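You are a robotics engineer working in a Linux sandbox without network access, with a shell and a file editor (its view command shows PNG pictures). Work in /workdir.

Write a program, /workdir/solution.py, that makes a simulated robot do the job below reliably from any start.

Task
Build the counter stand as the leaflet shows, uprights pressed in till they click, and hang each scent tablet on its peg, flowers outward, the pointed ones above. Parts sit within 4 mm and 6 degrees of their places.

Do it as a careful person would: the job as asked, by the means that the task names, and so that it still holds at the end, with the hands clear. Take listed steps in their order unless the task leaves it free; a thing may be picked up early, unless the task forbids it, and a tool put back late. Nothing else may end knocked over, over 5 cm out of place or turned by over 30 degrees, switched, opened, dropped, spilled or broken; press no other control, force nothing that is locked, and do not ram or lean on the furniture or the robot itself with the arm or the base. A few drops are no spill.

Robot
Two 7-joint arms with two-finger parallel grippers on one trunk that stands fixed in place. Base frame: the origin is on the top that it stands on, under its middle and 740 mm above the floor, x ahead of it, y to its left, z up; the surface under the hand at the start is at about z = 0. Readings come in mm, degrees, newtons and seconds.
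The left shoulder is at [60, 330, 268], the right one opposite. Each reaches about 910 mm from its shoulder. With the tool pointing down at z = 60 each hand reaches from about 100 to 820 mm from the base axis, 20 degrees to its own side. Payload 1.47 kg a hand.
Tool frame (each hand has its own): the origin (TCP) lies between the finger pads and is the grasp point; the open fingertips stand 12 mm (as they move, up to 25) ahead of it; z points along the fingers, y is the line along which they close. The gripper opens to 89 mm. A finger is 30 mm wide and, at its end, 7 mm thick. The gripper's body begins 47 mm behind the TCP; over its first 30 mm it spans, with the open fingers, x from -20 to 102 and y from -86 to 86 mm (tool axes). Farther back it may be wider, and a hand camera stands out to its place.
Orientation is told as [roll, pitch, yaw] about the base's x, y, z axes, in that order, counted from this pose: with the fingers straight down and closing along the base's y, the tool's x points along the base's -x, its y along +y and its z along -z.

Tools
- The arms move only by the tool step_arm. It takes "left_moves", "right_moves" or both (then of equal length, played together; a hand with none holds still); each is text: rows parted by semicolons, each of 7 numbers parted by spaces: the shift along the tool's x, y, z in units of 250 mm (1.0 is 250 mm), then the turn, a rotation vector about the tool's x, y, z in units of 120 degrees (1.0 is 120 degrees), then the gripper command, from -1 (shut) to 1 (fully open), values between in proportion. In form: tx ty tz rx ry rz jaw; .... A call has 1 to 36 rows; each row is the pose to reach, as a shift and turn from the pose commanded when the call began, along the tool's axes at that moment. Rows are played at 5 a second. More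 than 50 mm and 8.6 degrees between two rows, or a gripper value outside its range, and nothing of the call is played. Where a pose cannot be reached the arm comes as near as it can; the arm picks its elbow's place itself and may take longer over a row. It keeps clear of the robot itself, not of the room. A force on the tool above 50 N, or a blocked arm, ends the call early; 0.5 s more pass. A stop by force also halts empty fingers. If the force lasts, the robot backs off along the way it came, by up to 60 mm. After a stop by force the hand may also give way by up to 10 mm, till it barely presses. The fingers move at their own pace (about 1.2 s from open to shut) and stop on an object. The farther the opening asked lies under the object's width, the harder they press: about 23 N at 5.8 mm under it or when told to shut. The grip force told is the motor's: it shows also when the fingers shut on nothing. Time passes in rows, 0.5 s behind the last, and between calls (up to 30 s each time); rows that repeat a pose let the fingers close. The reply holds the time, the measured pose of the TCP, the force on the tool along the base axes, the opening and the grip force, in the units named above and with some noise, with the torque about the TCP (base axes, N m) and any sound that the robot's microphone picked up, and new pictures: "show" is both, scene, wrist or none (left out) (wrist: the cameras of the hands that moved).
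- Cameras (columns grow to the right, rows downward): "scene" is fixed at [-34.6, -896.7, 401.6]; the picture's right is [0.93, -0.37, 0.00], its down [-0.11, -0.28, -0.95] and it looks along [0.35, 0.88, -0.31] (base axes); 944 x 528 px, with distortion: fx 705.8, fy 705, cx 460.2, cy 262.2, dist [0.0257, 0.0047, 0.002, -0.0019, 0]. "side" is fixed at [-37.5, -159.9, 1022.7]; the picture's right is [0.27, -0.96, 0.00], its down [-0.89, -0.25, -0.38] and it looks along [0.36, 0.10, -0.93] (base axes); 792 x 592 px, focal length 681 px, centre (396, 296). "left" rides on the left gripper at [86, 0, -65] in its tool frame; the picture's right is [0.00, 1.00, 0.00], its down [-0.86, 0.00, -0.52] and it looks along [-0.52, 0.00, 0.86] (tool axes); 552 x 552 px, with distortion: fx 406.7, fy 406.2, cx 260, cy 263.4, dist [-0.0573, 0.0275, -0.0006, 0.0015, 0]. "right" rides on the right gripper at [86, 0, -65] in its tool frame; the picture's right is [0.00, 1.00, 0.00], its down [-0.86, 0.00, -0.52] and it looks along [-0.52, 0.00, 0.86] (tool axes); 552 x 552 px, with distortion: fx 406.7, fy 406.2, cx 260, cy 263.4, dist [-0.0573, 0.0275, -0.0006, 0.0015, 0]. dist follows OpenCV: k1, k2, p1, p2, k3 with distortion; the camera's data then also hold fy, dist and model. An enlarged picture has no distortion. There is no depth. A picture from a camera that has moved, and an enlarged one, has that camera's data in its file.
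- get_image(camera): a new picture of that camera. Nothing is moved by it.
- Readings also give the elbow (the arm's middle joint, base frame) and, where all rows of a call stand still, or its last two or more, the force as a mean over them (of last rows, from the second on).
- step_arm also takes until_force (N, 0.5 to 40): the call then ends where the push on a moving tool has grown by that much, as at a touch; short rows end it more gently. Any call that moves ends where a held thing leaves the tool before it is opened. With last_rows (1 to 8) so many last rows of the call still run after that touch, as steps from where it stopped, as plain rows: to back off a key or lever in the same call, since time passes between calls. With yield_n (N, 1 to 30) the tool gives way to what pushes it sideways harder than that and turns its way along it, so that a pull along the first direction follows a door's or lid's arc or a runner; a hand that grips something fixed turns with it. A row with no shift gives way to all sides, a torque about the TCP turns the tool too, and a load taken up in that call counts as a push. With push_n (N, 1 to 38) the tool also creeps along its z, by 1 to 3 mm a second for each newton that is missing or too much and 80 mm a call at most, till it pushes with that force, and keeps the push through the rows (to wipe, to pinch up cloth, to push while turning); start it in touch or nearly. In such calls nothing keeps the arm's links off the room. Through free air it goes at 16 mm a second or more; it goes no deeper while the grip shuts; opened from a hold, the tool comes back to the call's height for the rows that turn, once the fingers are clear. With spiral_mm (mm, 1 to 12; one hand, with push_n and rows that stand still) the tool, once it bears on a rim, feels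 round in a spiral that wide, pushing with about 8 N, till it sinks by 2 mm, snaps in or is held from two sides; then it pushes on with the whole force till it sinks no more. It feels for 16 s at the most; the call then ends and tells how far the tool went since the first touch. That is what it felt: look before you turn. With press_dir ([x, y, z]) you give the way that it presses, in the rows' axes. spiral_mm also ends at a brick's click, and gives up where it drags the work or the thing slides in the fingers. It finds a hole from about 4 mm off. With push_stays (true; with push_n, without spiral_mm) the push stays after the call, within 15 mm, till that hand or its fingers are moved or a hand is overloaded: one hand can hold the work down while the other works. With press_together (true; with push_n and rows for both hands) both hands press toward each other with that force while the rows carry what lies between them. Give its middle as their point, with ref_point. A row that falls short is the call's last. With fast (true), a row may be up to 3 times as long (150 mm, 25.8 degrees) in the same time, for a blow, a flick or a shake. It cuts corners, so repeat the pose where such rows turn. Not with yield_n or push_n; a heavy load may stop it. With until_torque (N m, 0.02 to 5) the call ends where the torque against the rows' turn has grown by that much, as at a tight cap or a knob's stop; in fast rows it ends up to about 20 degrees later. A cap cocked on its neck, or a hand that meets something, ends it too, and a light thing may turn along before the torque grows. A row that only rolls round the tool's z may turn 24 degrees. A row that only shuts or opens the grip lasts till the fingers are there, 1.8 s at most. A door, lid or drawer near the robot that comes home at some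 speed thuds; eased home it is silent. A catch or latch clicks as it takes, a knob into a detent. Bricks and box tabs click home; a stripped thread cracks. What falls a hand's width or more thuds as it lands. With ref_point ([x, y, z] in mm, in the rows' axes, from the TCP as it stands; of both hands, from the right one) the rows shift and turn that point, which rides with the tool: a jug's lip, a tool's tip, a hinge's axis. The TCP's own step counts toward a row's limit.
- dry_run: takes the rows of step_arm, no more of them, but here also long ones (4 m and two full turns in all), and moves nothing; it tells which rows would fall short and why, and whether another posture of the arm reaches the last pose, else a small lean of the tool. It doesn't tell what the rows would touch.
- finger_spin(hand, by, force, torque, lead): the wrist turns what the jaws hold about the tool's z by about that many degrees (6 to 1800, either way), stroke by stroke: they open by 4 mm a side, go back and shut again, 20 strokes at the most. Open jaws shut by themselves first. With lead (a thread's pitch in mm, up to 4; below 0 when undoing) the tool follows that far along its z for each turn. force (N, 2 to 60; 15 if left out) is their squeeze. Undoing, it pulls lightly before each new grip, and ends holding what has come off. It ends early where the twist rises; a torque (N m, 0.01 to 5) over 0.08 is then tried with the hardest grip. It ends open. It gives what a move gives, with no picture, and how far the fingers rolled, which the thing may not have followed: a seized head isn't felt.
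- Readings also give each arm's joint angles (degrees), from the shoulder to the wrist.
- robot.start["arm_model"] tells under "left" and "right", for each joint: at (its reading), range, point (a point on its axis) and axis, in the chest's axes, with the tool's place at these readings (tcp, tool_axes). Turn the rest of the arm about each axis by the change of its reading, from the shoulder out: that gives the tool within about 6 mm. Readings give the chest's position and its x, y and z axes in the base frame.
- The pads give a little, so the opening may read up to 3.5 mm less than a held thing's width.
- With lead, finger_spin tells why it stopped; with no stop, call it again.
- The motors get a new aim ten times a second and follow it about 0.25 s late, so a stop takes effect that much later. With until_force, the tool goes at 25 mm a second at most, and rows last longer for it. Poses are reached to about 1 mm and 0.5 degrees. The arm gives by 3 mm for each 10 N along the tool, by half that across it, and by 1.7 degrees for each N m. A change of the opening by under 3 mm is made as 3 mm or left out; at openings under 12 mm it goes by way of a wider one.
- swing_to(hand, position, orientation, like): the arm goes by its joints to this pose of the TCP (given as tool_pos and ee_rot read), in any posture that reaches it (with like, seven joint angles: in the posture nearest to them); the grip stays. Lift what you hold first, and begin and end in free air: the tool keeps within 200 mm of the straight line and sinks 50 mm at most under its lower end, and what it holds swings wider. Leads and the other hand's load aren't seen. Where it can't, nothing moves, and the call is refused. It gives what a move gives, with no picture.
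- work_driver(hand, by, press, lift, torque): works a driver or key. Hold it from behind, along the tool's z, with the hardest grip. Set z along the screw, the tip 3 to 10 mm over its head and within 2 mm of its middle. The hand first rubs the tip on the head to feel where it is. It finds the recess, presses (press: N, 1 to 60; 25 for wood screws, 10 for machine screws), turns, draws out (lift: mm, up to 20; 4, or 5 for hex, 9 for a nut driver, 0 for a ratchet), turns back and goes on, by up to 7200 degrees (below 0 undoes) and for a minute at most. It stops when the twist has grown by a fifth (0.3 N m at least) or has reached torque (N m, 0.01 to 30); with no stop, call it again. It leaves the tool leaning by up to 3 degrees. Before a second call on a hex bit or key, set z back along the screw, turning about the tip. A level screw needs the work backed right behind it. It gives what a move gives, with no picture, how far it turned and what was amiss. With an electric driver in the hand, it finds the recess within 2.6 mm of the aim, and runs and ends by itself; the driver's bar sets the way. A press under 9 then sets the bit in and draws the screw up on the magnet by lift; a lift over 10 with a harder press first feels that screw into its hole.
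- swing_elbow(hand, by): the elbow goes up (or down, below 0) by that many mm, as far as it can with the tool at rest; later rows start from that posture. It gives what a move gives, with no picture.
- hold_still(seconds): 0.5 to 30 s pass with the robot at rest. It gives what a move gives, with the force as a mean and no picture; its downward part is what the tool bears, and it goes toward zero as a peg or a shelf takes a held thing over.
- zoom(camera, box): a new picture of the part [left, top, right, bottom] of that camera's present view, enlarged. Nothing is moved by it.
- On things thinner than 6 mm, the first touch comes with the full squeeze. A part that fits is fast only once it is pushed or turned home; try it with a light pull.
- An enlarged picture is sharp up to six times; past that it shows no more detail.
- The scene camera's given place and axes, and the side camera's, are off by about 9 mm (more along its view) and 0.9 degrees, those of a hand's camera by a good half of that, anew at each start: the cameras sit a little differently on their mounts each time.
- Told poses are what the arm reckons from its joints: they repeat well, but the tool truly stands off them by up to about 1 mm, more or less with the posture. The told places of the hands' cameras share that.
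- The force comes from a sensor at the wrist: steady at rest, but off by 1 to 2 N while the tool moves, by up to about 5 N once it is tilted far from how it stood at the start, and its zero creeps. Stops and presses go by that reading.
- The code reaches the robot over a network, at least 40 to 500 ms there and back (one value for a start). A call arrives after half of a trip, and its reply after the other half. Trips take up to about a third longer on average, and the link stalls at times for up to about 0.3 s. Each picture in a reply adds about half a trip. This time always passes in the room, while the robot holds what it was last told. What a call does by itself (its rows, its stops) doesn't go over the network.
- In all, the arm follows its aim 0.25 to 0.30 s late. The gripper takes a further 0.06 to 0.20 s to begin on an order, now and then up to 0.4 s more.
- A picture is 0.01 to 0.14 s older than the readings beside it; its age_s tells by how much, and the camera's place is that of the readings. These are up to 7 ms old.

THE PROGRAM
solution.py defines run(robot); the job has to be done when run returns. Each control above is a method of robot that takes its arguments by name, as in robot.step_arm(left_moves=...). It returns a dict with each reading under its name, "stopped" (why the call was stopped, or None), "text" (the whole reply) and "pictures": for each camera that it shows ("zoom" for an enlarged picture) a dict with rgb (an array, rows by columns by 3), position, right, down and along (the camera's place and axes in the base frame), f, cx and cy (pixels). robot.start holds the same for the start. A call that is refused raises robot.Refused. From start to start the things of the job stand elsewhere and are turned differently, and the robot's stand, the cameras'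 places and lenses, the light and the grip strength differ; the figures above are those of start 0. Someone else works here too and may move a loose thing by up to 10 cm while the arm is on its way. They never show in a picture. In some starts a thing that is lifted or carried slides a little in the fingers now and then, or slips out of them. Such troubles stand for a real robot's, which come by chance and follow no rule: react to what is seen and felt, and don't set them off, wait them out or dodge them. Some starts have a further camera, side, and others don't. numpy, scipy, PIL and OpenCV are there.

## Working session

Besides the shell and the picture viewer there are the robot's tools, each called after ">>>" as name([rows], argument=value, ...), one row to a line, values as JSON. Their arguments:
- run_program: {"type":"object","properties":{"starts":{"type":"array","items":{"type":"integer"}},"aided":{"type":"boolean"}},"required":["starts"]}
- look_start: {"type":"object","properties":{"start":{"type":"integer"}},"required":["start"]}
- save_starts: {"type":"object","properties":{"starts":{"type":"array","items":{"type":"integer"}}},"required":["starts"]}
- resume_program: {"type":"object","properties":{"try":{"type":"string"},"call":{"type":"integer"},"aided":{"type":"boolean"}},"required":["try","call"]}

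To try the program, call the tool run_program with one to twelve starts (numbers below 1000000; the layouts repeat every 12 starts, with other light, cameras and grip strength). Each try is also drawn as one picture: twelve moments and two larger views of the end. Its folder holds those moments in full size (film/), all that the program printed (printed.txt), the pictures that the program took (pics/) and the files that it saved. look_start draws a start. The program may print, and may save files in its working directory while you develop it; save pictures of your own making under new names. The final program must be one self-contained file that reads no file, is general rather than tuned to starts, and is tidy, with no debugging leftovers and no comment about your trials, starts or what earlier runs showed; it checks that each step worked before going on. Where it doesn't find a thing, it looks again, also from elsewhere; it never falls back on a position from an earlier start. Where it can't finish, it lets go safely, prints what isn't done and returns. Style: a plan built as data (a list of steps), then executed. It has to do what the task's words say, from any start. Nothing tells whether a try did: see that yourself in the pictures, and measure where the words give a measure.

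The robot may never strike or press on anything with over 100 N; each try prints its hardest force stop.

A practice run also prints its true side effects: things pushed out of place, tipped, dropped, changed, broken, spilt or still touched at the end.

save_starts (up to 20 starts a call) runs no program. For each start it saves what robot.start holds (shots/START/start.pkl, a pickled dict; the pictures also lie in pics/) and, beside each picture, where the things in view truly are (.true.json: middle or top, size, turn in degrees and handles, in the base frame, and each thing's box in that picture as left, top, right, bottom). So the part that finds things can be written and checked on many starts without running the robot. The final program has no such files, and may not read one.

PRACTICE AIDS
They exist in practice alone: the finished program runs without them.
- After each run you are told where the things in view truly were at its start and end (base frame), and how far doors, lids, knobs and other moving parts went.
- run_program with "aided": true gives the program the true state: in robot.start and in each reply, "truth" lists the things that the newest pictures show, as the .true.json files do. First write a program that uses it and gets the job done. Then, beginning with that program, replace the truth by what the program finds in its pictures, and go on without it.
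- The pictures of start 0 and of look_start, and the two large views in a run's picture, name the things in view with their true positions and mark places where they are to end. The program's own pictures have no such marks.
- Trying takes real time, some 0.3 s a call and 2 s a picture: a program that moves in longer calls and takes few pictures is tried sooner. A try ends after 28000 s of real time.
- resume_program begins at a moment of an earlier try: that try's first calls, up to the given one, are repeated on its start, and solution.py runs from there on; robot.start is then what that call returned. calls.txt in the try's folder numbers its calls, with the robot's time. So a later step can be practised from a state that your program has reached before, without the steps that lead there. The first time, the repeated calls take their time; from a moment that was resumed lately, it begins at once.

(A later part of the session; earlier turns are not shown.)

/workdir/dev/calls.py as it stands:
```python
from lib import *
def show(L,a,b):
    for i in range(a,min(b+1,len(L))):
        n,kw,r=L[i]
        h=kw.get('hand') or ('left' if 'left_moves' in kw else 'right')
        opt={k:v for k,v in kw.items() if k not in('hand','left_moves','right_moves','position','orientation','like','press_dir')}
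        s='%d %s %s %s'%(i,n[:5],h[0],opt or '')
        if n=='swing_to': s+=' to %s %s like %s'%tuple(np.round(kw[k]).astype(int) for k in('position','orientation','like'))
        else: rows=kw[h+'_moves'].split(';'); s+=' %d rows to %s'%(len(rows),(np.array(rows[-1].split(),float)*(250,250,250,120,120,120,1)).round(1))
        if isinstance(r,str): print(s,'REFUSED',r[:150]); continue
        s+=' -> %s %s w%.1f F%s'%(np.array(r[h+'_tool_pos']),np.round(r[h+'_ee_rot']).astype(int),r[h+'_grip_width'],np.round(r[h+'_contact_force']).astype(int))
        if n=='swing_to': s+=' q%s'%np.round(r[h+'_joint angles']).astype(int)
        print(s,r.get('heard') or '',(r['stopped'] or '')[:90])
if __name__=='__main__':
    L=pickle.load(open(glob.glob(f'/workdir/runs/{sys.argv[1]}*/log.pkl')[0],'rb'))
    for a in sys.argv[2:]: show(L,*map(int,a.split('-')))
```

>>> run_program(starts=[168,169,170,171,172,173,174,179], aided=true)

```text
start 168: the program ran to its end; ended at 1147 s after 500 calls; force stops 0; side effects: none; picture: runs/029_start168/film.png
truly, at the start (base frame, mm): marble stand base middle [354.0, -73.0, 12.0], turned -87.0 degrees; plain peg rail middle [145.0, -10.0, 11.0], turned -81.0 degrees; arched scent tablet middle [266.0, -389.0, 37.0], turned -99.0 degrees; arched scent tablet middle [171.0, -306.0, 37.0], turned -99.0 degrees; arched scent tablet middle [329.0, -330.0, 37.0], turned -99.0 degrees; arched scent tablet middle [212.0, -381.0, 37.0], turned -99.0 degrees; slotted peg rail middle [527.0, 98.0, 11.0], turned -78.0 degrees; pointed scent tablet middle [160.0, -373.0, 37.0], turned -99.0 degrees; pointed scent tablet middle [318.0, -398.0, 37.0], turned -99.0 degrees; pointed scent tablet middle [223.0,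 -314.0, 37.0], turned -99.0 degrees; pointed scent tablet middle [276.0, -322.0, 37.0], turned -99.0 degrees; header sign middle [214.0, 229.0, 31.0], turned -112.0 degrees; short upright middle [341.0, 262.0, 65.0], turned -93.0 degrees; short upright middle [338.0, 206.0, 65.0], turned -93.0 degrees; tall upright middle [391.0, 259.0, 107.0], turned -93.0 degrees; tall upright middle [388.0, 203.0, 107.0], turned -93.0 degrees
truly, at the end (base frame, mm): marble stand base middle [354.0, -73.0, 12.0], turned -87.0 degrees; plain peg rail middle [329.0, -74.0, 113.0], turned -87.0 degrees; arched scent tablet middle [320.0, 18.0, 89.0], turned -87.0 degrees; arched scent tablet middle [323.0, -44.0, 89.0], turned -87.0 degrees; arched scent tablet middle [326.0, -106.0, 89.0], turned -87.0 degrees; arched scent tablet middle [329.0, -168.0, 89.0], turned -87.0 degrees; slotted peg rail middle [383.0, -71.0, 197.0], turned -87.0 degrees; pointed scent tablet middle [374.0, 22.0, 174.0], turned -87.0 degrees; pointed scent tablet middle [378.0, -40.0, 174.0], turned -88.0 degrees; pointed scent tablet middle [380.0, -102.0, 174.0], turned -87.0 degrees; pointed scent tablet middle [383.0, -164.0, 174.0], turned -87.0 degrees; header sign middle [396.0, -70.0, 224.0], turned -88.0 degrees; short upright middle [336.0, 64.0, 65.0], turned 7.0 degrees; short upright middle [349.0, -211.0, 65.0], turned -90.0 degrees; tall upright middle [403.0, -209.0, 107.0], turned -78.0 degrees; tall upright middle [390.0, 67.0, 107.0], turned -151.0 degrees
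[500] The stand is built and the tablets are hung.
[500] robot time 1147.3 cpu 201

start 169: the program ran to its end; ended at 1144 s after 490 calls; force stops 0; side effects: none; picture: runs/029_start169/film.png
truly, at the start (base frame, mm): marble stand base middle [271.0, 79.0, 12.0], turned -113.0 degrees; plain peg rail middle [93.0, 68.0, 11.0], turned -85.0 degrees; arched scent tablet middle [397.0, -239.0, 37.0], turned -75.0 degrees; arched scent tablet middle [276.0, -202.0, 37.0], turned -75.0 degrees; arched scent tablet middle [430.0, -160.0, 37.0], turned -75.0 degrees; arched scent tablet middle [345.0, -253.0, 37.0], turned -75.0 degrees; slotted peg rail middle [462.0, 143.0, 11.0], turned -89.0 degrees; pointed scent tablet middle [294.0, -267.0, 37.0], turned -75.0 degrees; pointed scent tablet middle [448.0, -225.0, 37.0], turned -75.0 degrees; pointed scent tablet middle [327.0, -188.0, 37.0], turned -75.0 degrees; pointed scent tablet middle [379.0, -174.0, 37.0], turned -75.0 degrees; header sign middle [194.0, 337.0, 31.0], turned -58.0 degrees; short upright middle [326.0, 393.0, 65.0], turned -104.0 degrees; short upright middle [313.0, 339.0, 65.0], turned -104.0 degrees; tall upright middle [375.0, 381.0, 107.0], turned -104.0 degrees; tall upright middle [361.0, 327.0, 107.0], turned -104.0 degrees
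truly, at the end (base frame, mm): marble stand base middle [271.0, 79.0, 12.0], turned -113.0 degrees; plain peg rail middle [248.0, 89.0, 113.0], turned -113.0 degrees; arched scent tablet middle [280.0, 176.0, 89.0], turned -113.0 degrees; arched scent tablet middle [256.0, 119.0, 89.0], turned -113.0 degrees; arched scent tablet middle [232.0, 62.0, 89.0], turned -114.0 degrees; arched scent tablet middle [207.0, 5.0, 89.0], turned -113.0 degrees; slotted peg rail middle [298.0, 68.0, 197.0], turned -113.0 degrees; pointed scent tablet middle [331.0, 156.0, 173.0], turned -113.0 degrees; pointed scent tablet middle [306.0, 98.0, 173.0], turned -114.0 degrees; pointed scent tablet middle [282.0, 42.0, 173.0], turned -113.0 degrees; pointed scent tablet middle [257.0, -15.0, 173.0], turned -113.0 degrees; header sign middle [309.0, 64.0, 224.0], turned -113.0 degrees; short upright middle [205.0, -43.0, 65.0], turned -122.0 degrees; short upright middle [315.0, 211.0, 65.0], turned 148.0 degrees; tall upright middle [364.0, 189.0, 107.0], turned -122.0 degrees; tall upright middle [255.0, -64.0, 107.0], turned -151.0 degrees
[3]    swing off [-56.7   1.2  28.9  93.2  -1.   87.  -25.2] [ 15.2  -0.1 -15.5  -0.2   0.3   0.2  -0.4]
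[275] check the lower row: the pink arched tablet isn't to be seen in its place
[282] check the lower row: the pink arched tablet isn't to be seen in its place
[288] check the lower row: the pink arched tablet isn't to be seen in its place
[294] check the lower row: the pink arched tablet isn't to be seen in its place
[300] check the lower row: the pink arched tablet isn't to be seen in its place
[307] check the lower row: the pink arched tablet isn't to be seen in its place
[313] check the lower row: the pink arched tablet isn't to be seen in its place
[320] check the lower row: the pink arched tablet isn't to be seen in its place
[326] check the lower row: the pink arched tablet isn't to be seen in its place
[334] check the lower row: the pink arched tablet isn't to be seen in its place
[340] check the lower row: the pink arched tablet isn't to be seen in its place
[347] check the lower row: the pink arched tablet isn't to be seen in its place
[490] The stand is built and the tablets are hung.
[490] robot time 1143.8 cpu 187

start 170: the program ran to its end; ended at 1003 s after 453 calls; force stops 0; side effects: none; picture: runs/029_start170/film.png
truly, at the start (base frame, mm): marble stand base middle [360.0, -24.0, 12.0], turned -86.0 degrees; plain peg rail middle [157.0, 8.0, 11.0], turned -112.0 degrees; arched scent tablet middle [373.0, -340.0, 37.0], turned -80.0 degrees; arched scent tablet middle [256.0, -291.0, 37.0], turned -80.0 degrees; arched scent tablet middle [414.0, -264.0, 37.0], turned -80.0 degrees; arched scent tablet middle [320.0, -349.0, 37.0], turned -80.0 degrees; slotted peg rail middle [540.0, 192.0, 11.0], turned 80.0 degrees; pointed scent tablet middle [267.0, -358.0, 37.0], turned -80.0 degrees; pointed scent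 tablet middle [425.0, -331.0, 37.0], turned -80.0 degrees; pointed scent tablet middle [308.0, -282.0, 37.0], turned -80.0 degrees; pointed scent tablet middle [361.0, -273.0, 37.0], turned -80.0 degrees; header sign middle [194.0, 248.0, 31.0], turned -103.0 degrees; short upright middle [395.0, 242.0, 65.0], turned -97.0 degrees; short upright middle [388.0, 186.0, 65.0], turned -97.0 degrees; tall upright middle [445.0, 236.0, 107.0], turned -97.0 degrees; tall upright middle [438.0, 180.0, 107.0], turned -97.0 degrees
truly, at the end (base frame, mm): marble stand base middle [360.0, -24.0, 12.0], turned -86.0 degrees; plain peg rail middle [335.0, -25.0, 113.0], turned -86.0 degrees; arched scent tablet middle [324.0, 67.0, 89.0], turned -86.0 degrees; arched scent tablet middle [328.0, 5.0, 89.0], turned -86.0 degrees; arched scent tablet middle [333.0, -57.0, 89.0], turned -86.0 degrees; arched scent tablet middle [338.0, -119.0, 89.0], turned -86.0 degrees; slotted peg rail middle [389.0, -21.0, 197.0], turned -86.0 degrees; pointed scent tablet middle [378.0, 71.0, 174.0], turned -86.0 degrees; pointed scent tablet middle [383.0, 9.0, 174.0], turned -86.0 degrees; pointed scent tablet middle [386.0, -53.0, 174.0], turned -86.0 degrees; pointed scent tablet middle [391.0, -114.0, 174.0], turned -86.0 degrees; header sign middle [402.0, -20.0, 224.0], turned -86.0 degrees; short upright middle [357.0, -162.0, 65.0], turned -136.0 degrees; short upright middle [339.0, 113.0, 65.0], turned -94.0 degrees; tall upright middle [411.0, -159.0, 107.0], turned -134.0 degrees; tall upright middle [393.0, 117.0, 107.0], turned -129.0 degrees
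[224]    swing off [-111.7    2.9   49.2   98.7    2.    83.1   75.5] [ 18.7  -0.7 -19.4  -0.1   1.2   0.1  -1. ]
[272]    swing off [  4.2   0.   20.5 107.9 -12.   68.8 -56.8] [ 30.2  -0.  -30.4  -0.1   0.2  -0.1   0.2]
[322]    swing off [-111.8    2.9   49.3   98.8    2.    83.1   75.5] [ 18.   -0.6 -18.7  -0.2   0.9   0.3  -0.8]
[453] The stand is built and the tablets are hung.
[453] robot time 1002.8 cpu 189

start 171: the program ran to its end; ended at 971 s after 395 calls; force stops 0; side effects: none; picture: runs/029_start171/film.png
truly, at the start (base frame, mm): marble stand base middle [414.0, -17.0, 12.0], turned -96.0 degrees; plain peg rail middle [222.0, -10.0, 11.0], turned -120.0 degrees; arched scent tablet middle [345.0, -352.0, 37.0], turned -105.0 degrees; arched scent tablet middle [260.0, -258.0, 37.0], turned -105.0 degrees; arched scent tablet middle [414.0, -300.0, 37.0], turned -105.0 degrees; arched scent tablet middle [293.0, -338.0, 37.0], turned -105.0 degrees; slotted peg rail middle [559.0, 169.0, 11.0], turned 102.0 degrees; pointed scent tablet middle [242.0, -324.0, 37.0], turned -105.0 degrees; pointed scent tablet middle [396.0, -366.0, 37.0], turned -105.0 degrees; pointed scent tablet middle [311.0, -272.0, 37.0], turned -105.0 degrees; pointed scent tablet middle [363.0, -286.0, 37.0], turned -105.0 degrees; header sign middle [276.0, 276.0, 31.0], turned -87.0 degrees; short upright middle [378.0, 277.0, 65.0], turned -100.0 degrees; short upright middle [369.0, 222.0, 65.0], turned -100.0 degrees; tall upright middle [428.0, 269.0, 107.0], turned -100.0 degrees; tall upright middle [418.0, 214.0, 107.0], turned -100.0 degrees
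truly, at the end (base frame, mm): marble stand base middle [414.0, -17.0, 12.0], turned -96.0 degrees; plain peg rail middle [389.0, -14.0, 113.0], turned -96.0 degrees; arched scent tablet middle [393.0, 79.0, 89.0], turned -96.0 degrees; arched scent tablet middle [387.0, 17.0, 89.0], turned -95.0 degrees; arched scent tablet middle [381.0, -45.0, 89.0], turned -96.0 degrees; arched scent tablet middle [375.0, -107.0, 89.0], turned -96.0 degrees; slotted peg rail middle [443.0, -19.0, 197.0], turned -96.0 degrees; pointed scent tablet middle [449.0, 74.0, 173.0], turned -95.0 degrees; pointed scent tablet middle [441.0, 12.0, 173.0], turned -96.0 degrees; pointed scent tablet middle [435.0, -50.0, 173.0], turned -96.0 degrees; pointed scent tablet middle [429.0, -111.0, 173.0], turned -96.0 degrees; header sign middle [455.0, -21.0, 224.0], turned -96.0 degrees; short upright middle [388.0, -153.0, 65.0], turned -100.0 degrees; short upright middle [416.0, 122.0, 65.0], turned -117.0 degrees; tall upright middle [470.0, 116.0, 107.0], turned -100.0 degrees; tall upright middle [442.0, -158.0, 107.0], turned -87.0 degrees
[392]    swing off [ 12.4   1.4  18.3  98.2 -15.1  80.1 -46.9] [ 33.4  -0.2 -33.9   0.3   0.8  -0.5  -0.5]
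[395] The stand is built and the tablets are hung.
[395] robot time 971.1 cpu 182

start 172: the program ran to its end; ended at 920 s after 399 calls; force stops 0; side effects: none; picture: runs/029_start172/film.png
truly, at the start (base frame, mm): marble stand base middle [387.0, -31.0, 12.0], turned -100.0 degrees; plain peg rail middle [255.0, -26.0, 11.0], turned -90.0 degrees; arched scent tablet middle [358.0, -334.0, 37.0], turned -93.0 degrees; arched scent tablet middle [255.0, -261.0, 37.0], turned -93.0 degrees; arched scent tablet middle [415.0, -269.0, 37.0], turned -93.0 degrees; arched scent tablet middle [304.0, -332.0, 37.0], turned -93.0 degrees; slotted peg rail middle [617.0, 161.0, 11.0], turned 72.0 degrees; pointed scent tablet middle [252.0, -329.0, 37.0], turned -93.0 degrees; pointed scent tablet middle [411.0, -337.0, 37.0], turned -93.0 degrees; pointed scent tablet middle [308.0, -264.0, 37.0], turned -93.0 degrees; pointed scent tablet middle [362.0, -266.0, 37.0], turned -93.0 degrees; header sign middle [212.0, 267.0, 31.0], turned -113.0 degrees; short upright middle [419.0, 299.0, 65.0], turned -70.0 degrees; short upright middle [439.0, 247.0, 65.0], turned -70.0 degrees; tall upright middle [466.0, 317.0, 107.0], turned -70.0 degrees; tall upright middle [486.0, 264.0, 107.0], turned -70.0 degrees
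truly, at the end (base frame, mm): marble stand base middle [387.0, -31.0, 12.0], turned -100.0 degrees; plain peg rail middle [362.0, -27.0, 113.0], turned -100.0 degrees; arched scent tablet middle [373.0, 66.0, 89.0], turned -100.0 degrees; arched scent tablet middle [363.0, 5.0, 89.0], turned -100.0 degrees; arched scent tablet middle [352.0, -56.0, 89.0], turned -100.0 degrees; arched scent tablet middle [341.0, -117.0, 89.0], turned -100.0 degrees; slotted peg rail middle [415.0, -36.0, 197.0], turned -100.0 degrees; pointed scent tablet middle [427.0, 57.0, 174.0], turned -100.0 degrees; pointed scent tablet middle [415.0, -4.0, 174.0], turned -100.0 degrees; pointed scent tablet middle [405.0, -65.0, 174.0], turned -100.0 degrees; pointed scent tablet middle [393.0, -126.0, 174.0], turned -100.0 degrees; header sign middle [428.0, -38.0, 224.0], turned -100.0 degrees; short upright middle [350.0, -165.0, 65.0], turned -73.0 degrees; short upright middle [399.0, 107.0, 65.0], turned -21.0 degrees; tall upright middle [453.0, 97.0, 107.0], turned -74.0 degrees; tall upright middle [403.0, -174.0, 107.0], turned -116.0 degrees
[361]    swing off [ 15.5  -0.1  18.5  96.1 -14.9  83.2 -48.4] [ 33.7   0.  -33.7  -0.1   0.1   0.1   0.1]
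[393]    swing off [ 72.9  -1.7   0.  100.6 -19.8  85.  -77.7] [-16.3   0.1  16.   -0.2   0.5   0.1  -0.5]
[398]    swing off [-103.5    1.9   48.8   94.8   -4.4   83.1   38. ] [ 15.8  -0.3 -16.   -0.1   0.5   0.1  -0.3]
[399] The stand is built and the tablets are hung.
[399] robot time 919.6 cpu 178

start 173: the program ran to its end; ended at 2514 s after 756 calls; force stops 0; side effects: none; picture: runs/029_start173/film.png
truly, at the start (base frame, mm): marble stand base middle [367.0, -5.0, 12.0], turned -84.0 degrees; plain peg rail middle [193.0, 68.0, 11.0], turned 77.0 degrees; arched scent tablet middle [286.0, -342.0, 37.0], turned -85.0 degrees; arched scent tablet middle [174.0, -283.0, 37.0], turned -85.0 degrees; arched scent tablet middle [334.0, -270.0, 37.0], turned -85.0 degrees; arched scent tablet middle [232.0, -347.0, 37.0], turned -85.0 degrees; slotted peg rail middle [482.0, -20.0, 11.0], turned -90.0 degrees; pointed scent tablet middle [180.0, -351.0, 37.0], turned -85.0 degrees; pointed scent tablet middle [339.0, -338.0, 37.0], turned -85.0 degrees; pointed scent tablet middle [227.0, -279.0, 37.0], turned -85.0 degrees; pointed scent tablet middle [281.0, -274.0, 37.0], turned -85.0 degrees; header sign middle [290.0, 265.0, 31.0], turned -86.0 degrees; short upright middle [374.0, 276.0, 65.0], turned -82.0 degrees; short upright middle [382.0, 220.0, 65.0], turned -82.0 degrees; tall upright middle [424.0, 282.0, 107.0], turned -82.0 degrees; tall upright middle [431.0, 227.0, 107.0], turned -82.0 degrees
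truly, at the end (base frame, mm): marble stand base middle [367.0, -5.0, 12.0], turned -84.0 degrees; plain peg rail middle [342.0, -8.0, 113.0], turned -84.0 degrees; arched scent tablet middle [327.0, 84.0, 89.0], turned -84.0 degrees; arched scent tablet middle [446.0, 145.0, 5.0], turned 6.0 degrees; arched scent tablet middle [341.0, -40.0, 89.0], turned -84.0 degrees; arched scent tablet middle [347.0, -101.0, 89.0], turned -84.0 degrees; slotted peg rail middle [396.0, -2.0, 197.0], turned -84.0 degrees; pointed scent tablet middle [381.0, 90.0, 173.0], turned -84.0 degrees; pointed scent tablet middle [388.0, 29.0, 173.0], turned -84.0 degrees; pointed scent tablet middle [396.0, -33.0, 173.0], turned -84.0 degrees; pointed scent tablet middle [402.0, -95.0, 173.0], turned -84.0 degrees; header sign middle [408.0, 0.0, 224.0], turned -84.0 degrees; short upright middle [341.0, 131.0, 65.0], turned -57.0 degrees; short upright middle [370.0, -144.0, 65.0], turned -113.0 degrees; tall upright middle [424.0, -138.0, 107.0], turned -82.0 degrees; tall upright middle [394.0, 136.0, 107.0], turned -134.0 degrees
 its way
[296] the yellow arched tablet has slipped from the fingers
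[304] mount the yellow arched tablet: no grasp was found that leads to its place
[310] mount the yellow arched tablet: no grasp was found that leads to its place
[318] mount the yellow arched tablet: no grasp was found that leads to its place
[324] mount the yellow arched tablet: no grasp was found that leads to its place
[330] mount the yellow arched tablet: no grasp was found that leads to its place
[336] mount the yellow arched tablet: no grasp was found that leads to its place
[342] mount the yellow arched tablet: no grasp was found that leads to its place
[352] mount the yellow arched tablet: it isn't where it was
[359] mount the yellow arched tablet: no grasp was found that leads to its place
[431] check the lower row: it isn't where it was
[444] check the lower row: it isn't where it was
[452] check the lower row: no grasp was found that leads to its place
[458] check the lower row: no grasp was found that leads to its place
[464] check the lower row: no grasp was found that leads to its place
[470] check the lower row: no grasp was found that leads to its place
[477] check the lower row: no grasp was found that leads to its place
[483] check the lower row: no grasp was found that leads to its place
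[489] check the lower row: no grasp was found that leads to its place
[495] check the lower row: no grasp was found that leads to its place
[501] check the lower row: no grasp was found that leads to its place
[508] check the lower row: no grasp was found that leads to its place
[674] look the stand over: no grasp was found that leads to its place
[681] look the stand over: no grasp was found that leads to its place
[687] look the stand over: no grasp was found that leads to its place
[694] look the stand over: no grasp was found that leads to its place
[702] look the stand over: no grasp was found that leads to its place
[708] look the stand over: no grasp was found that leads to its place
[714] look the stand over: no grasp was found that leads to its place
[720] look the stand over: no grasp was found that leads to its place
[731] look the stand over: it isn't where it was
[741] look the stand over: no grasp was found that leads to its place
[747] look the stand over: no grasp was found that leads to its place
[753] look the stand over: no grasp was found that leads to its place
[756] Not done: look the stand over. Not in place: yellow arched tablet.
[756] robot time 2514.2 cpu 1082

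start 174: the program ran to its end; ended at 1252 s after 505 calls; force stops 0; side effects: none; picture: runs/029_start174/film.png
truly, at the start (base frame, mm): marble stand base middle [324.0, -136.0, 12.0], turned -83.0 degrees; plain peg rail middle [155.0, 3.0, 11.0], turned 74.0 degrees; arched scent tablet middle [281.0, -450.0, 37.0], turned -97.0 degrees; arched scent tablet middle [182.0, -370.0, 37.0], turned -97.0 degrees; arched scent tablet middle [341.0, -388.0, 37.0], turned -97.0 degrees; arched scent tablet middle [227.0, -443.0, 37.0], turned -97.0 degrees; slotted peg rail middle [477.0, -115.0, 11.0], turned -92.0 degrees; pointed scent tablet middle [175.0, -437.0, 37.0], turned -97.0 degrees; pointed scent tablet middle [334.0, -456.0, 37.0], turned -97.0 degrees; pointed scent tablet middle [235.0, -376.0, 37.0], turned -97.0 degrees; pointed scent tablet middle [289.0, -382.0, 37.0], turned -97.0 degrees; header sign middle [285.0, 128.0, 31.0], turned -79.0 degrees; short upright middle [411.0, 171.0, 65.0], turned -81.0 degrees; short upright middle [420.0, 116.0, 65.0], turned -81.0 degrees; tall upright middle [460.0, 179.0, 107.0], turned -81.0 degrees; tall upright middle [469.0, 124.0, 107.0], turned -81.0 degrees
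truly, at the end (base frame, mm): marble stand base middle [324.0, -136.0, 12.0], turned -83.0 degrees; plain peg rail middle [299.0, -138.0, 113.0], turned -83.0 degrees; arched scent tablet middle [283.0, -47.0, 89.0], turned -83.0 degrees; arched scent tablet middle [290.0, -108.0, 89.0], turned -83.0 degrees; arched scent tablet middle [298.0, -170.0, 89.0], turned -82.0 degrees; arched scent tablet middle [306.0, -231.0, 89.0], turned -83.0 degrees; slotted peg rail middle [352.0, -131.0, 197.0], turned -83.0 degrees; pointed scent tablet middle [336.0, -40.0, 174.0], turned -83.0 degrees; pointed scent tablet middle [344.0, -101.0, 174.0], turned -83.0 degrees; pointed scent tablet middle [352.0, -163.0, 174.0], turned -82.0 degrees; pointed scent tablet middle [361.0, -224.0, 174.0], turned -82.0 degrees; header sign middle [365.0, -130.0, 224.0], turned -83.0 degrees; short upright middle [330.0, -274.0, 65.0], turned -44.0 degrees; short upright middle [294.0, 0.0, 65.0], turned -55.0 degrees; tall upright middle [383.0, -267.0, 107.0], turned -37.0 degrees; tall upright middle [348.0, 7.0, 107.0], turned -25.0 degrees
[4]    swing off [-104.5    2.9   40.6   89.6   -5.3   88.3   30.8] [ 18.1  -0.5 -18.9  -0.1   1.1   0.2  -0.6]
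[309]    swing off [-105.6    1.8   49.4   99.3   -1.1   83.7   60.1] [ 15.6  -0.3 -15.8   0.    0.6   0.1  -0.2]
[505] The stand is built and the tablets are hung.
[505] robot time 1251.4 cpu 203

start 179: the program ran to its end; ended at 970 s after 401 calls; force stops 0; side effects: none; picture: runs/029_start179/film.png
truly, at the start (base frame, mm): marble stand base middle [363.0, 89.0, 12.0], turned -89.0 degrees; plain peg rail middle [189.0, 117.0, 11.0], turned 113.0 degrees; arched scent tablet middle [255.0, -202.0, 37.0], turned -94.0 degrees; arched scent tablet middle [153.0, -127.0, 37.0], turned -94.0 degrees; arched scent tablet middle [312.0, -137.0, 37.0], turned -94.0 degrees; arched scent tablet middle [201.0, -198.0, 37.0], turned -94.0 degrees; slotted peg rail middle [470.0, 78.0, 11.0], turned -92.0 degrees; pointed scent tablet middle [148.0, -195.0, 37.0], turned -94.0 degrees; pointed scent tablet middle [308.0, -205.0, 37.0], turned -94.0 degrees; pointed scent tablet middle [206.0, -130.0, 37.0], turned -94.0 degrees; pointed scent tablet middle [260.0, -134.0, 37.0], turned -94.0 degrees; header sign middle [221.0, 354.0, 31.0], turned -117.0 degrees; short upright middle [495.0, 363.0, 65.0], turned -112.0 degrees; short upright middle [474.0, 311.0, 65.0], turned -112.0 degrees; tall upright middle [541.0, 345.0, 107.0], turned -112.0 degrees; tall upright middle [520.0, 293.0, 107.0], turned -112.0 degrees
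truly, at the end (base frame, mm): marble stand base middle [363.0, 89.0, 12.0], turned -89.0 degrees; plain peg rail middle [338.0, 88.0, 113.0], turned -89.0 degrees; arched scent tablet middle [332.0, 181.0, 89.0], turned -89.0 degrees; arched scent tablet middle [333.0, 119.0, 89.0], turned -89.0 degrees; arched scent tablet middle [334.0, 57.0, 89.0], turned -89.0 degrees; arched scent tablet middle [335.0, -5.0, 89.0], turned -89.0 degrees; slotted peg rail middle [392.0, 90.0, 197.0], turned -89.0 degrees; pointed scent tablet middle [386.0, 182.0, 173.0], turned -89.0 degrees; pointed scent tablet middle [387.0, 120.0, 173.0], turned -89.0 degrees; pointed scent tablet middle [387.0, 58.0, 173.0], turned -89.0 degrees; pointed scent tablet middle [388.0, -3.0, 173.0], turned -90.0 degrees; header sign middle [405.0, 89.0, 224.0], turned -89.0 degrees; short upright middle [353.0, -50.0, 65.0], turned -166.0 degrees; short upright middle [350.0, 226.0, 65.0], turned -120.0 degrees; tall upright middle [404.0, 227.0, 107.0], turned -165.0 degrees; tall upright middle [407.0, -49.0, 107.0], turned -117.0 degrees
[53]    swing off [-1.5  0.9 -0.3 95.7 -0.  83.4 46.2] [-15.5   0.1  15.8   0.   -0.4  -0.    0.4]
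[126]    swing off [ 52.5   0.1  -0.2 106.    0.   74.   77.1] [-25.2   0.   25.3  -0.2  -0.    0.1  -0. ]
[127]    swing off [ 52.5   1.3  -0.2 112.8   0.   65.9  77.1] [-25.1   0.3  25.4  -0.2  -0.8   0.2   0.5]
[200]    swing off [-110.3    2.1   48.    97.8   -2.4   80.2   32.6] [ 14.8  -0.2 -15.1  -0.3   0.5   0.3  -0.6]
[401] The stand is built and the tablets are hung.
[401] robot time 969.5 cpu 177
```

```bash
cd /workdir; export OMP_NUM_THREADS=1; head -8 runs/029_start173/printed.txt | cut -c1-200; python3 dev/slips.py 029 | cut -c1-200; cat dev/t40.py; python3 dev/t40.py 029_start173:303 029_start173:302 029_start169:274 029_start169:272 2>&1 | tail -8
```

```text
[246]    swing off [  62.1  -22.6    0.1  135.6  -15.7   62.3 -105. ] [-36.1  17.1  -2.3 -21.1  30.6   4.9 208.3]
[246] mount the yellow arched tablet: a swing was stopped: stopped (left hand): the held thing left the tool; the commanded pose is now the measured one
[247] the yellow arched tablet has slipped from the fingers
[279] mount the yellow arched tablet: it isn't where it was
[295] mount the yellow arched tablet: the hand met something on its way
[296] the yellow arched tablet has slipped from the fingers
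[304] mount the yellow arched tablet: no grasp was found that leads to its place
[310] mount the yellow arched tablet: no grasp was found that leads to its place
029_start173 246 grasp no 10 call +3 7.3s from [504. 126.  42.] at [467.  94. 291.] swing_to thud
      247 [([453.0, 48.0, 5.0], 152.0, [0.0, 10.0]), ([327.0, 83.0, 90.0], -84.0, [58.0, 121.0])]
029_start173 295 grasp no 12 call +0 2.2s from [460. 140.  28.] at [461. 139.  61.] step_arm None
      296 [([446.0, 145.0, 5.0], 6.0, [0.0, 10.0]), ([327.0, 83.0, 90.0], -84.0, [58.0, 121.0])]
# t40.py RUN:call ...   overlays of the fits of a look
from lib import *
ims=[]
for a in sys.argv[1:]:
  d,k=a.split(':')
  for k,r,v,S,truth in looks(d,[int(k)]):
    part=S.by[r['part']] if r['part'] else None; fs=[]; load=Solids()
    if r['held']:
        part=S.by[r['held']]
        for sp in GRIP_PLAYS:
            f=fit(part.shape,v.tool@r['grip'],[v],sp,S.solids(holders=False),v.tool)
            e=inv(v.tool)@f.pose; print(k,'grip score %.2f tint %.2f share %.2f'%(f.score,f.tint,f.share),(e-r['grip'])[:3,3],rotvec_of(e@inv(r['grip'])))
        fs.append(f); load=part.shape.solids.at(r['tool']@r['grip'])
    elif part and part.pose is not None:
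        f=S.refit(part,part.pose,[v]); fs.append(f); print(k,part.name,'score %.2f tint %.2f share %.2f'%(f.score,f.tint,f.share),desc(part.pose),'->',desc(f.pose),part.miss(f.pose,part.pose))
        if truth: t=min(truth,key=lambda t:norm(np.array(t['centre'])-part.centre(f.pose))); print('    truth',t['name'],t['centre'],t['yaw'],t['foot_top_z'])
    if r['caller']=='seat':
        for t in {S.base,part.support}:
            f=S.refit(t,t.pose,[v],SUPPORT_PLAYS[0],load); fs.append(f); print(k,t.name,'score %.2f tint %.2f share %.2f'%(f.score,f.tint,f.share),(f.pose-t.pose)[:3,3],rotvec_of(f.pose@inv(t.pose)))
    im=overlay(v,fs,1); cv2.putText(im,str(k),(5,20),0,.7,(0,0,255),2); ims.append(im)
while len(ims)%3: ims.append(ims[0]*0)
cv2.imwrite('tmp/a.png',np.vstack([np.hstack(ims[i:i+3]) for i in range(0,len(ims),3)]))
274 green arched tablet score 0.92 tint 0.97 share 0.94 [207.87   5.74  59.21] yaw -113.36 tilt 0.11 -> [207.91   3.58  59.05] yaw -113.59 tilt 2.51 [0.95 2.51]
    truth arched scent tablet [207.0, 5.0, 89.0] -113.0 [57.0, 121.0]
274 plain rail score 0.83 tint 0.85 share 0.57 [ 0.16 -0.67  0.29] [-0.02 -0.03  0.13]
274 base score 0.92 tint 0.94 share 0.32 [ 0.06 -0.07  0.01] [0.   0.   0.04]
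```

```bash
cd /workdir; export OMP_NUM_THREADS=1; python3 dev/calls.py 029_start173 215-304 | cut -c1-190 | sed -n 1,100p
```

```text
215 step_ l  12 rows to [ -28.5    0.  -158.    -0.     0.     0.     0.1] -> [307.   82.7 264.6] [ -1 -14   6] w47.6 F[0 0 0]  
216 step_ l {'show': 'wrist'} 1 rows to [0.  0.  0.  0.  0.  0.  0.1] -> [307.2  82.7 264.4] [  0 -14   6] w47.6 F[0 0 0]  
217 step_ l  2 rows to [0.  0.  0.  0.  0.  0.  0.2] -> [307.2  82.7 264.4] [  0 -14   6] w53.6 F[0 0 0]  
218 swing l  to [ 188 -282  125] [   0  -12 -175] like [74 38  0 81 14 64 73] -> [ 187.6 -281.9  125.1] [   0  -12 -175] w53.6 F[0 0 0] q[74 38  0 81 14 64 72]  
219 step_ l {'show': 'wrist'} 1 rows to [0.  0.  0.  0.  0.  0.  0.2] -> [ 187.8 -281.8  125.4] [   0  -12 -175] w53.6 F[0 0 0]  
220 step_ l  2 rows to [ 4.8 -0.1 24.8  0.1  0.3 -0.   0.2] -> [ 187.  -281.9   99.2] [   0  -12 -175] w53.6 F[0 0 0]  
221 step_ l {'show': 'wrist'} 1 rows to [0.  0.  0.  0.  0.  0.  0.2] -> [ 187.  -281.8   99.4] [   0  -12 -175] w53.6 F[0 0 0]  
222 step_ l {'until_force': 8} 12 rows to [ 0.2 -0.1 53.   0.2  0.1  0.1  0.2] -> [ 176.3 -282.    47.9] [   0  -12 -175] w53.6 F[0 0 0]  
223 step_ l  2 rows to [ 0.  0.  0.  0.  0.  0. -1.] -> [ 176.3 -282.1   48.1] [   0  -12 -175] w41.5 F[0 0 0]  
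224 step_ l {'until_force': 25} 7 rows to [ -7.5   0.  -34.2   0.    0.    0.   -1. ] -> [ 176.2 -282.8   83.6] [   0  -12 -175] w41.5 F[ 0  0 -1]  
225 step_ l  1 rows to [ -5.4   0.  -24.4   0.    0.    0.   -1. ] -> [ 175.6 -281.4  106.4] [   0  -12 -175] w41.5 F[ 0  0 -1]  
226 swing l  to [ 305 -135  412] [  7  -2 164] like [59  9  0 76  6 91 44] -> [ 304.9 -135.9  412.3] [  7  -2 164] w41.5 F[ 0  0 -1] q[60 10 -1 76  6 91 44]  
227 swing l  to [265 140 611] [  2  10 151] like [ 43 -20   0  70   0 120  13] -> [264.6 139.5 611.6] [  2  10 150] w41.5 F[ 0  0 -1] q[ 42 -20   1  70   0 120  13]  
228 swing l  to [512 118 201] [  0 -12 135] like [ 27  16   0 100  -4  76 -17] -> [511.7 118.1 200.7] [  0 -12 135] w41.5 F[0 0 0] q[ 28  16  -1 100  -3  76 -17]  
229 step_ l  5 rows to [ 22.9   0.  107.6   0.    0.    0.   -1. ] -> [511.4 118.1  91.6] [  0 -12 135] w41.5 F[0 0 0]  
230 step_ l {'show': 'wrist'} 1 rows to [ 0.  0.  0.  0.  0.  0. -1.] -> [511.2 118.3  91.7] [  0 -12 135] w41.5 F[ 0  0 -1]  
231 step_ l {'until_force': 5} 11 rows to [ 8.7 -0.1 40.9  0.1  0.1 -0.  -1. ] -> [511.6 117.9  49.6] [  0 -12 135] w41.5 F[0 0 0]  
232 step_ l {'until_force': 2.5} 12 rows to [ 2.5  0.  11.7  0.   0.   0.  -1. ] -> [512.1 118.5  42.2] [  0 -12 135] w41.5 F[0 0 0]  stopped in row 9 (left hand): the force on the tool chan
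233 step_ l  2 rows to [0.  0.  0.  0.  0.  0.  0.1] -> [512.1 118.5  42.1] [  0 -12 135] w47.6 F[0 0 0]  
234 step_ l  12 rows to [ -22.9    0.  -161.5   -0.     0.    -0.     0.1] -> [519.6 110.9 205.4] [  0 -12 135] w47.6 F[ 0  0 -1]  
235 step_ l {'show': 'wrist'} 1 rows to [0.  0.  0.  0.  0.  0.  0.1] -> [519.6 110.8 205. ] [  0 -12 135] w47.6 F[ 0  0 -1]  
236 step_ l  2 rows to [0.  0.  0.  0.  0.  0.  0.2] -> [519.6 110.8 205.1] [  0 -12 135] w53.6 F[0 0 0]  
237 swing l  to [494 136 201] [  0 -15 -45] like [ 22  -6   0 133   9  40 151] -> [493.4 135.7 200.9] [  0 -15 -45] w53.6 F[ 0  0 -1] q[ 28  -6  -6 132   8  40 152]  
238 step_ l {'show': 'wrist'} 1 rows to [0.  0.  0.  0.  0.  0.  0.2] -> [493.6 135.7 200.9] [  0 -15 -45] w53.6 F[0 0 0]  
239 step_ l  5 rows to [ 26.8   0.3 106.3   0.    0.2   0.1   0.2] -> [494.8 135.8  90.8] [  0 -15 -45] w53.6 F[0 0 0]  
240 step_ l {'show': 'wrist'} 1 rows to [0.  0.  0.  0.  0.  0.  0.2] -> [494.7 135.7  91.3] [  0 -15 -45] w53.6 F[0 0 0]  
241 step_ l {'until_force': 8} 12 rows to [ 0.  -0.1 51.6  0.2 -0.3  0.2  0.2] -> [504.2 126.1  41.3] [  0 -15 -45] w53.6 F[0 0 0]  
242 step_ l  2 rows to [ 0.  0.  0.  0.  0.  0. -1.] -> [504.2 126.1  41.5] [  0 -15 -45] w41.5 F[0 0 0]  
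243 step_ l {'until_force': 25} 7 rows to [ -8.9   0.  -33.8   0.    0.    0.   -1. ] -> [503.7 126.5  77.1] [  0 -15 -45] w41.5 F[ 0  0 -1]  
244 step_ l  5 rows to [ -28.     0.1 -106.4    0.     0.     0.    -1. ] -> [504.1 127.4 186.7] [  0 -15 -45] w41.5 F[ 0  0 -1]  
245 swing l  to [504 127 297] [  0 -15 -45] like [ 23  -9  -1 119   7  56 154] -> [504.5 126.8 297. ] [  0 -15 -45] w41.5 F[ 0  0 -1] q[ 22  -8   0 119   7  56 154]  
246 swing l  to [282  17 263] [  0 -15   6] like [  62  -23    0  136  -16   62 -105] -> [467.1  94.3 291.2] [  0 -15 -95] w18.8 F[ 0  0 -1] q[ 26  -6  -2 114  15  67 103] thud stopped (left
247 step_ l  6 rows to [ 0.  0.  0.  0.  0.  0. -1.] -> [466.8  95.  291.5] [  0 -14 -95] w0.0 F[0 0 0]  
248 step_ l  2 rows to [0. 0. 0. 0. 0. 0. 1.] -> [466.8  95.  291.3] [  0 -14 -95] w88.7 F[0 0 0]  
249 swing l  to [440 131 284] [  0   5 -60] like [ 29  -6   0 114  -3  77 149] -> [439.7 130.5 283.5] [  0   5 -60] w88.7 F[0 0 0] q[ 25  -6   4 114  -2  77 149]  
250 step_ l {'show': 'wrist'} 1 rows to [0. 0. 0. 0. 0. 0. 1.] -> [439.8 130.5 283.5] [  0   5 -61] w88.7 F[0 0 0]  
251 swing l  to [357  46 265] [ 0 -8 20] like [  47  -15    0  127   -8   65 -110] -> [357.7  46.4 264.5] [ 0 -8 19] w88.7 F[0 0 0] q[  47  -15    0  127   -8   65 -110]  
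252 step_ l {'show': 'wrist'} 1 rows to [0. 0. 0. 0. 0. 0. 1.] -> [357.8  46.5 264.5] [ 0 -8 20] w88.7 F[0 0 0]  
253 swing l  to [456  33 284] [ 0  5 80] like [ 35   2   0 107   5  70 -67] -> [456.6  33.  283.9] [ 0  5 80] w88.7 F[0 0 0] q[ 38   2  -4 106   5  70 -67]  
254 step_ l {'show': 'wrist'} 1 rows to [0. 0. 0. 0. 0. 0. 1.] -> [456.2  33.  283.6] [ 0  5 80] w88.7 F[ 0  0 -1]  
255 step_ l  2 rows to [0.  0.  0.  0.  0.  0.  0.3] -> [456.3  33.  283.5] [ 0  5 80] w56.0 F[0 0 0]  
256 swing l  to [471  82 267] [ 0 40 62] like [  14    6   -1  109   39   80 -117] -> [471.4  81.6 266.5] [ 0 40 62] w56.0 F[ 0 -1 -1] q[  15    6   -2  109   40   80 -118]  
257 swing l  to [471  82 157] [ 0 40 62] like [  15   14    0  117   43   67 -127] -> [471.3  81.9 156.3] [ 0 40 62] w56.0 F[ 0 -1 -1] q[  15   14    0  117   43   68 -127]  
258 step_ l {'show': 'wrist'} 1 rows to [0.  0.  0.  0.  0.  0.  0.3] -> [471.5  81.8 156.8] [ 0 40 62] w56.0 F[ 0 -1 -1]  
259 step_ l  5 rows to [-71.5   0.2  83.4  -0.   -0.5   0.2   0.3] -> [471.6  82.3  46.2] [ 0 40 62] w56.0 F[ 0 -2 -1]  
260 step_ l {'show': 'wrist'} 1 rows to [0.  0.  0.  0.  0.  0.  0.3] -> [471.2  82.3  46.4] [ 0 40 62] w56.0 F[ 0 -1 -1]  
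261 step_ l {'until_force': 8} 6 rows to [ 0.2 -0.4 21.1 -0.4 -0.1 -0.3  0.3] -> [465.   70.5  30.6] [ 0 39 62] w56.0 F[ 0 -1 -1]  
262 step_ l  2 rows to [ 0.  0.  0.  0.  0.  0. -1.] -> [465.1  70.6  30.7] [ 0 39 62] w41.5 F[ 0 -1 -1]  
263 step_ l {'until_force': 25} 7 rows to [ 22.6  -0.1 -26.7   0.    0.    0.   -1. ] -> [465.4  70.3  65.4] [ 0 39 62] w41.5 F[ 0 -2 -1]  
264 step_ l  5 rows to [ 71.   -0.2 -84.    0.    0.    0.   -1. ] -> [465.2  68.7 175.3] [ 0 39 62] w41.5 F[ 0 -1 -1]  
265 swing l  to [466  69 455] [ 0 39 62] like [ 12   6   1  80  39 103 -99] -> [465.2  68.8 455.2] [ 0 40 62] w41.5 F[ 0 -1 -1] q[ 11   7   2  80  39 103 -99]  
266 swing l  to [510  96 190] [  0  40 -90] like [  6  39  50  85 -50 106 151] -> [509.9  95.2 189.3] [  0  40 -90] w41.5 F[1 0 0] q[  6  39  50  85 -50 106 151]  
267 step_ l  5 rows to [-70.7   0.   84.3   0.    0.    0.   -1. ] -> [509.6  96.2  79.1] [  0  40 -90] w41.5 F[0 0 0]  
268 step_ l {'show': 'wrist'} 1 rows to [ 0.  0.  0.  0.  0.  0. -1.] -> [509.2  95.8  79.8] [  0  40 -90] w41.5 F[ 1 -1  0]  
269 step_ l {'until_force': 5} 11 rows to [-26.8   0.1  31.5  -0.   -0.   -0.   -1. ] -> [510.   95.3  38.6] [  0  40 -90] w41.5 F[0 0 0]  
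270 step_ l {'until_force': 2.5} 12 rows to [-7.7 -0.   9.2  0.   0.   0.  -1. ] -> [510.4  95.3  30.8] [  0  40 -90] w41.5 F[1 0 1]  stopped in row 10 (left hand): the force on the tool cha
271 step_ l  2 rows to [0.  0.  0.  0.  0.  0.  0.1] -> [510.4  95.3  30.8] [  0  40 -90] w46.7 F[1 0 1]  
272 step_ l  10 rows to [  70.7    0.  -106.3    0.    -0.    -0.     0.1] -> [509.7  81.  157.6] [  0  40 -90] w46.7 F[0 0 0]  
273 step_ l {'show': 'wrist'} 1 rows to [0.  0.  0.  0.  0.  0.  0.1] -> [509.9  81.  157.4] [  0  40 -90] w46.7 F[1 0 1]  
274 step_ l  2 rows to [0.  0.  0.  0.  0.  0.  0.3] -> [509.9  81.  157.4] [  0  40 -90] w55.7 F[1 0 0]  
275 swing l  to [510 156 443] [ 0 48 90] like [  1  -5  -2 100  48  87 -94] -> [510.2 155.8 443. ] [ 0 48 90] w55.7 F[ 0 -1 -1] q[ -5  -5   3 100  49  88 -94]  
276 swing l  to [510 156 163] [ 0 48 90] like [   3    8    0  127   59   60 -126] -> [510.7 155.9 162.7] [ 0 49 90] w55.7 F[ 0 -1 -1] q[  -2    8    5  127   59   60 -126]  
277 step_ l {'show': 'wrist'} 1 rows to [0.  0.  0.  0.  0.  0.  0.3] -> [510.2 156.1 163.2] [ 0 48 90] w55.7 F[ 0 -1 -1]  
278 step_ l  5 rows to [-82.7  -0.7  72.1   0.1   0.   -0.    0.3] -> [510.7 157.1  53.9] [ 0 48 90] w55.7 F[ 0 -1 -1]  
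279 step_ l {'show': 'wrist'} 1 rows to [0.  0.  0.  0.  0.  0.  0.3] -> [510.5 157.4  53.7] [ 0 48 90] w55.7 F[ 0 -1 -1]  
280 step_ l  8 rows to [ 82.9   0.3 -71.9  -0.1  -0.2  -0.1   0.3] -> [510.8 156.  164. ] [ 0 48 90] w55.7 F[ 0 -1 -1]  
281 step_ l  2 rows to [0. 0. 0. 0. 0. 0. 1.] -> [510.9 155.3 163.1] [ 0 48 90] w88.7 F[ 0 -1 -1]  
282 swing l  to [498 231 272] [  0  -7 -83] like [ 73 -15 -58 118  -6  67 115] -> [497.7 231.3 272.4] [  0  -7 -83] w88.7 F[0 0 0] q[ 67 -12 -53 118  -4  67 113]  
283 step_ l {'show': 'wrist'} 1 rows to [0. 0. 0. 0. 0. 0. 1.] -> [497.4 231.  272.3] [  0  -7 -83] w88.7 F[0 0 0]  
284 swing l  to [354 130 334] [ 0 -8 -3] like [  61  -32  -18  129  -15   76 -135] -> [353.5 130.1 333.8] [ 0 -8 -3] w88.7 F[0 0 0] q[  61  -32  -18  129  -15   76 -136]  
285 step_ l {'show': 'wrist'} 1 rows to [0. 0. 0. 0. 0. 0. 1.] -> [353.6 130.1 333.7] [ 0 -8 -3] w88.7 F[0 0 0]  
286 swing l  to [498  70 289] [ 0  5 77] like [ 93  13 -72 101  18  75 -86] -> [498.4  69.9 289.6] [ 0  5 77] w88.7 F[0 0 0] q[ 90  11 -67 101  16  74 -84]  
287 step_ l {'show': 'wrist'} 1 rows to [0. 0. 0. 0. 0. 0. 1.] -> [498.1  69.6 289.7] [ 0  5 77] w88.7 F[0 0 0]  
288 step_ l  2 rows to [0.  0.  0.  0.  0.  0.  0.7] -> [498.1  69.6 289.7] [ 0  5 77] w75.7 F[0 0 0]  
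289 swing l  to [470 139 158] [  0 -25 174] like [ 21  20   0 102   7  83  14] -> [470.3 139.  157.7] [  0 -25 174] w75.7 F[ 0 -1  0] q[ 21  20   1 102   7  83  14]  
290 step_ l {'show': 'wrist'} 1 rows to [0.  0.  0.  0.  0.  0.  0.7] -> [470.2 139.  158.2] [  0 -25 174] w75.7 F[ 0 -1  0]  
291 step_ l  5 rows to [46.6 -0.6 99.1  0.2 -0.3  0.   0.7] -> [470.6 139.   48.6] [  0 -25 174] w75.7 F[ 0 -1  0]  
292 step_ l {'show': 'wrist'} 1 rows to [0.  0.  0.  0.  0.  0.  0.7] -> [470.4 139.   48.5] [  0 -25 174] w75.7 F[ 0 -1  0]  
293 step_ l {'until_force': 8} 6 rows to [-0.2 -0.  23.   0.2 -0.  -0.1  0.7] -> [460.1 139.9  27.7] [  0 -25 175] w75.7 F[ 0 -1 -1]  
294 step_ l  2 rows to [ 0.  0.  0.  0.  0.  0. -1.] -> [460.2 140.   27.5] [  0 -25 175] w61.5 F[ 0 -1  0]  
295 step_ l {'until_force': 25} 7 rows to [-14.8   0.2 -31.7   0.    0.    0.   -1. ] -> [460.9 138.9  61.4] [  0 -25 175] w18.8 F[ 0 -1  0]  stopped in row 7 (left hand): the held thing lef
296 step_ l  6 rows to [ 0.  0.  0.  0.  0.  0. -1.] -> [460.9 139.1  60.9] [  0 -25 175] w0.0 F[ 0 -1  0]  
297 step_ l  9 rows to [ -47.1    0.7 -100.9    0.     0.     0.    -1. ] -> [461.4 137.9 173. ] [  0 -25 175] w0.0 F[ 0 -1 -1]  
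298 step_ l  2 rows to [0. 0. 0. 0. 0. 0. 1.] -> [461.5 137.8 172.9] [  0 -25 175] w88.7 F[ 0 -1  0]  
299 swing l  to [437 250 267] [  0  -7 -82] like [  8 -19   0 131   7  67 103] -> [436.9 249.3 266.3] [  0  -7 -82] w88.7 F[0 0 0] q[  7 -19   1 130   8  67 103]  
300 step_ l {'show': 'wrist'} 1 rows to [0. 0. 0. 0. 0. 0. 1.] -> [436.8 249.3 266.2] [  0  -7 -82] w88.7 F[0 0 0]  
301 swing l  to [367 218 265] [  0  -8 -42] like [ 39 -38 -17 145  -9  65 166] -> [366.8 217.2 264.1] [  0  -8 -42] w88.7 F[0 0 0] q[ 39 -38 -17 145  -9  64 166]  
302 step_ l {'show': 'wrist'} 1 rows to [0. 0. 0. 0. 0. 0. 1.] -> [366.9 217.1 264.2] [  0  -8 -42] w88.7 F[0 0 0]  
303 swing l  to [365  72 267] [ 0 -7 38] like [ -20  -30   54  127   18   70 -118] -> [364.6  72.1 267. ] [ 0 -7 38] w88.7 F[0 0 0] q[ -18  -28   53  127   17   70 -116]  
304 step_ l {'show': 'wrist'} 1 rows to [0. 0. 0. 0. 0. 0. 1.] -> [364.6  72.3 266.9] [ 0 -7 38] w88.7 F[0 0 0]  
```

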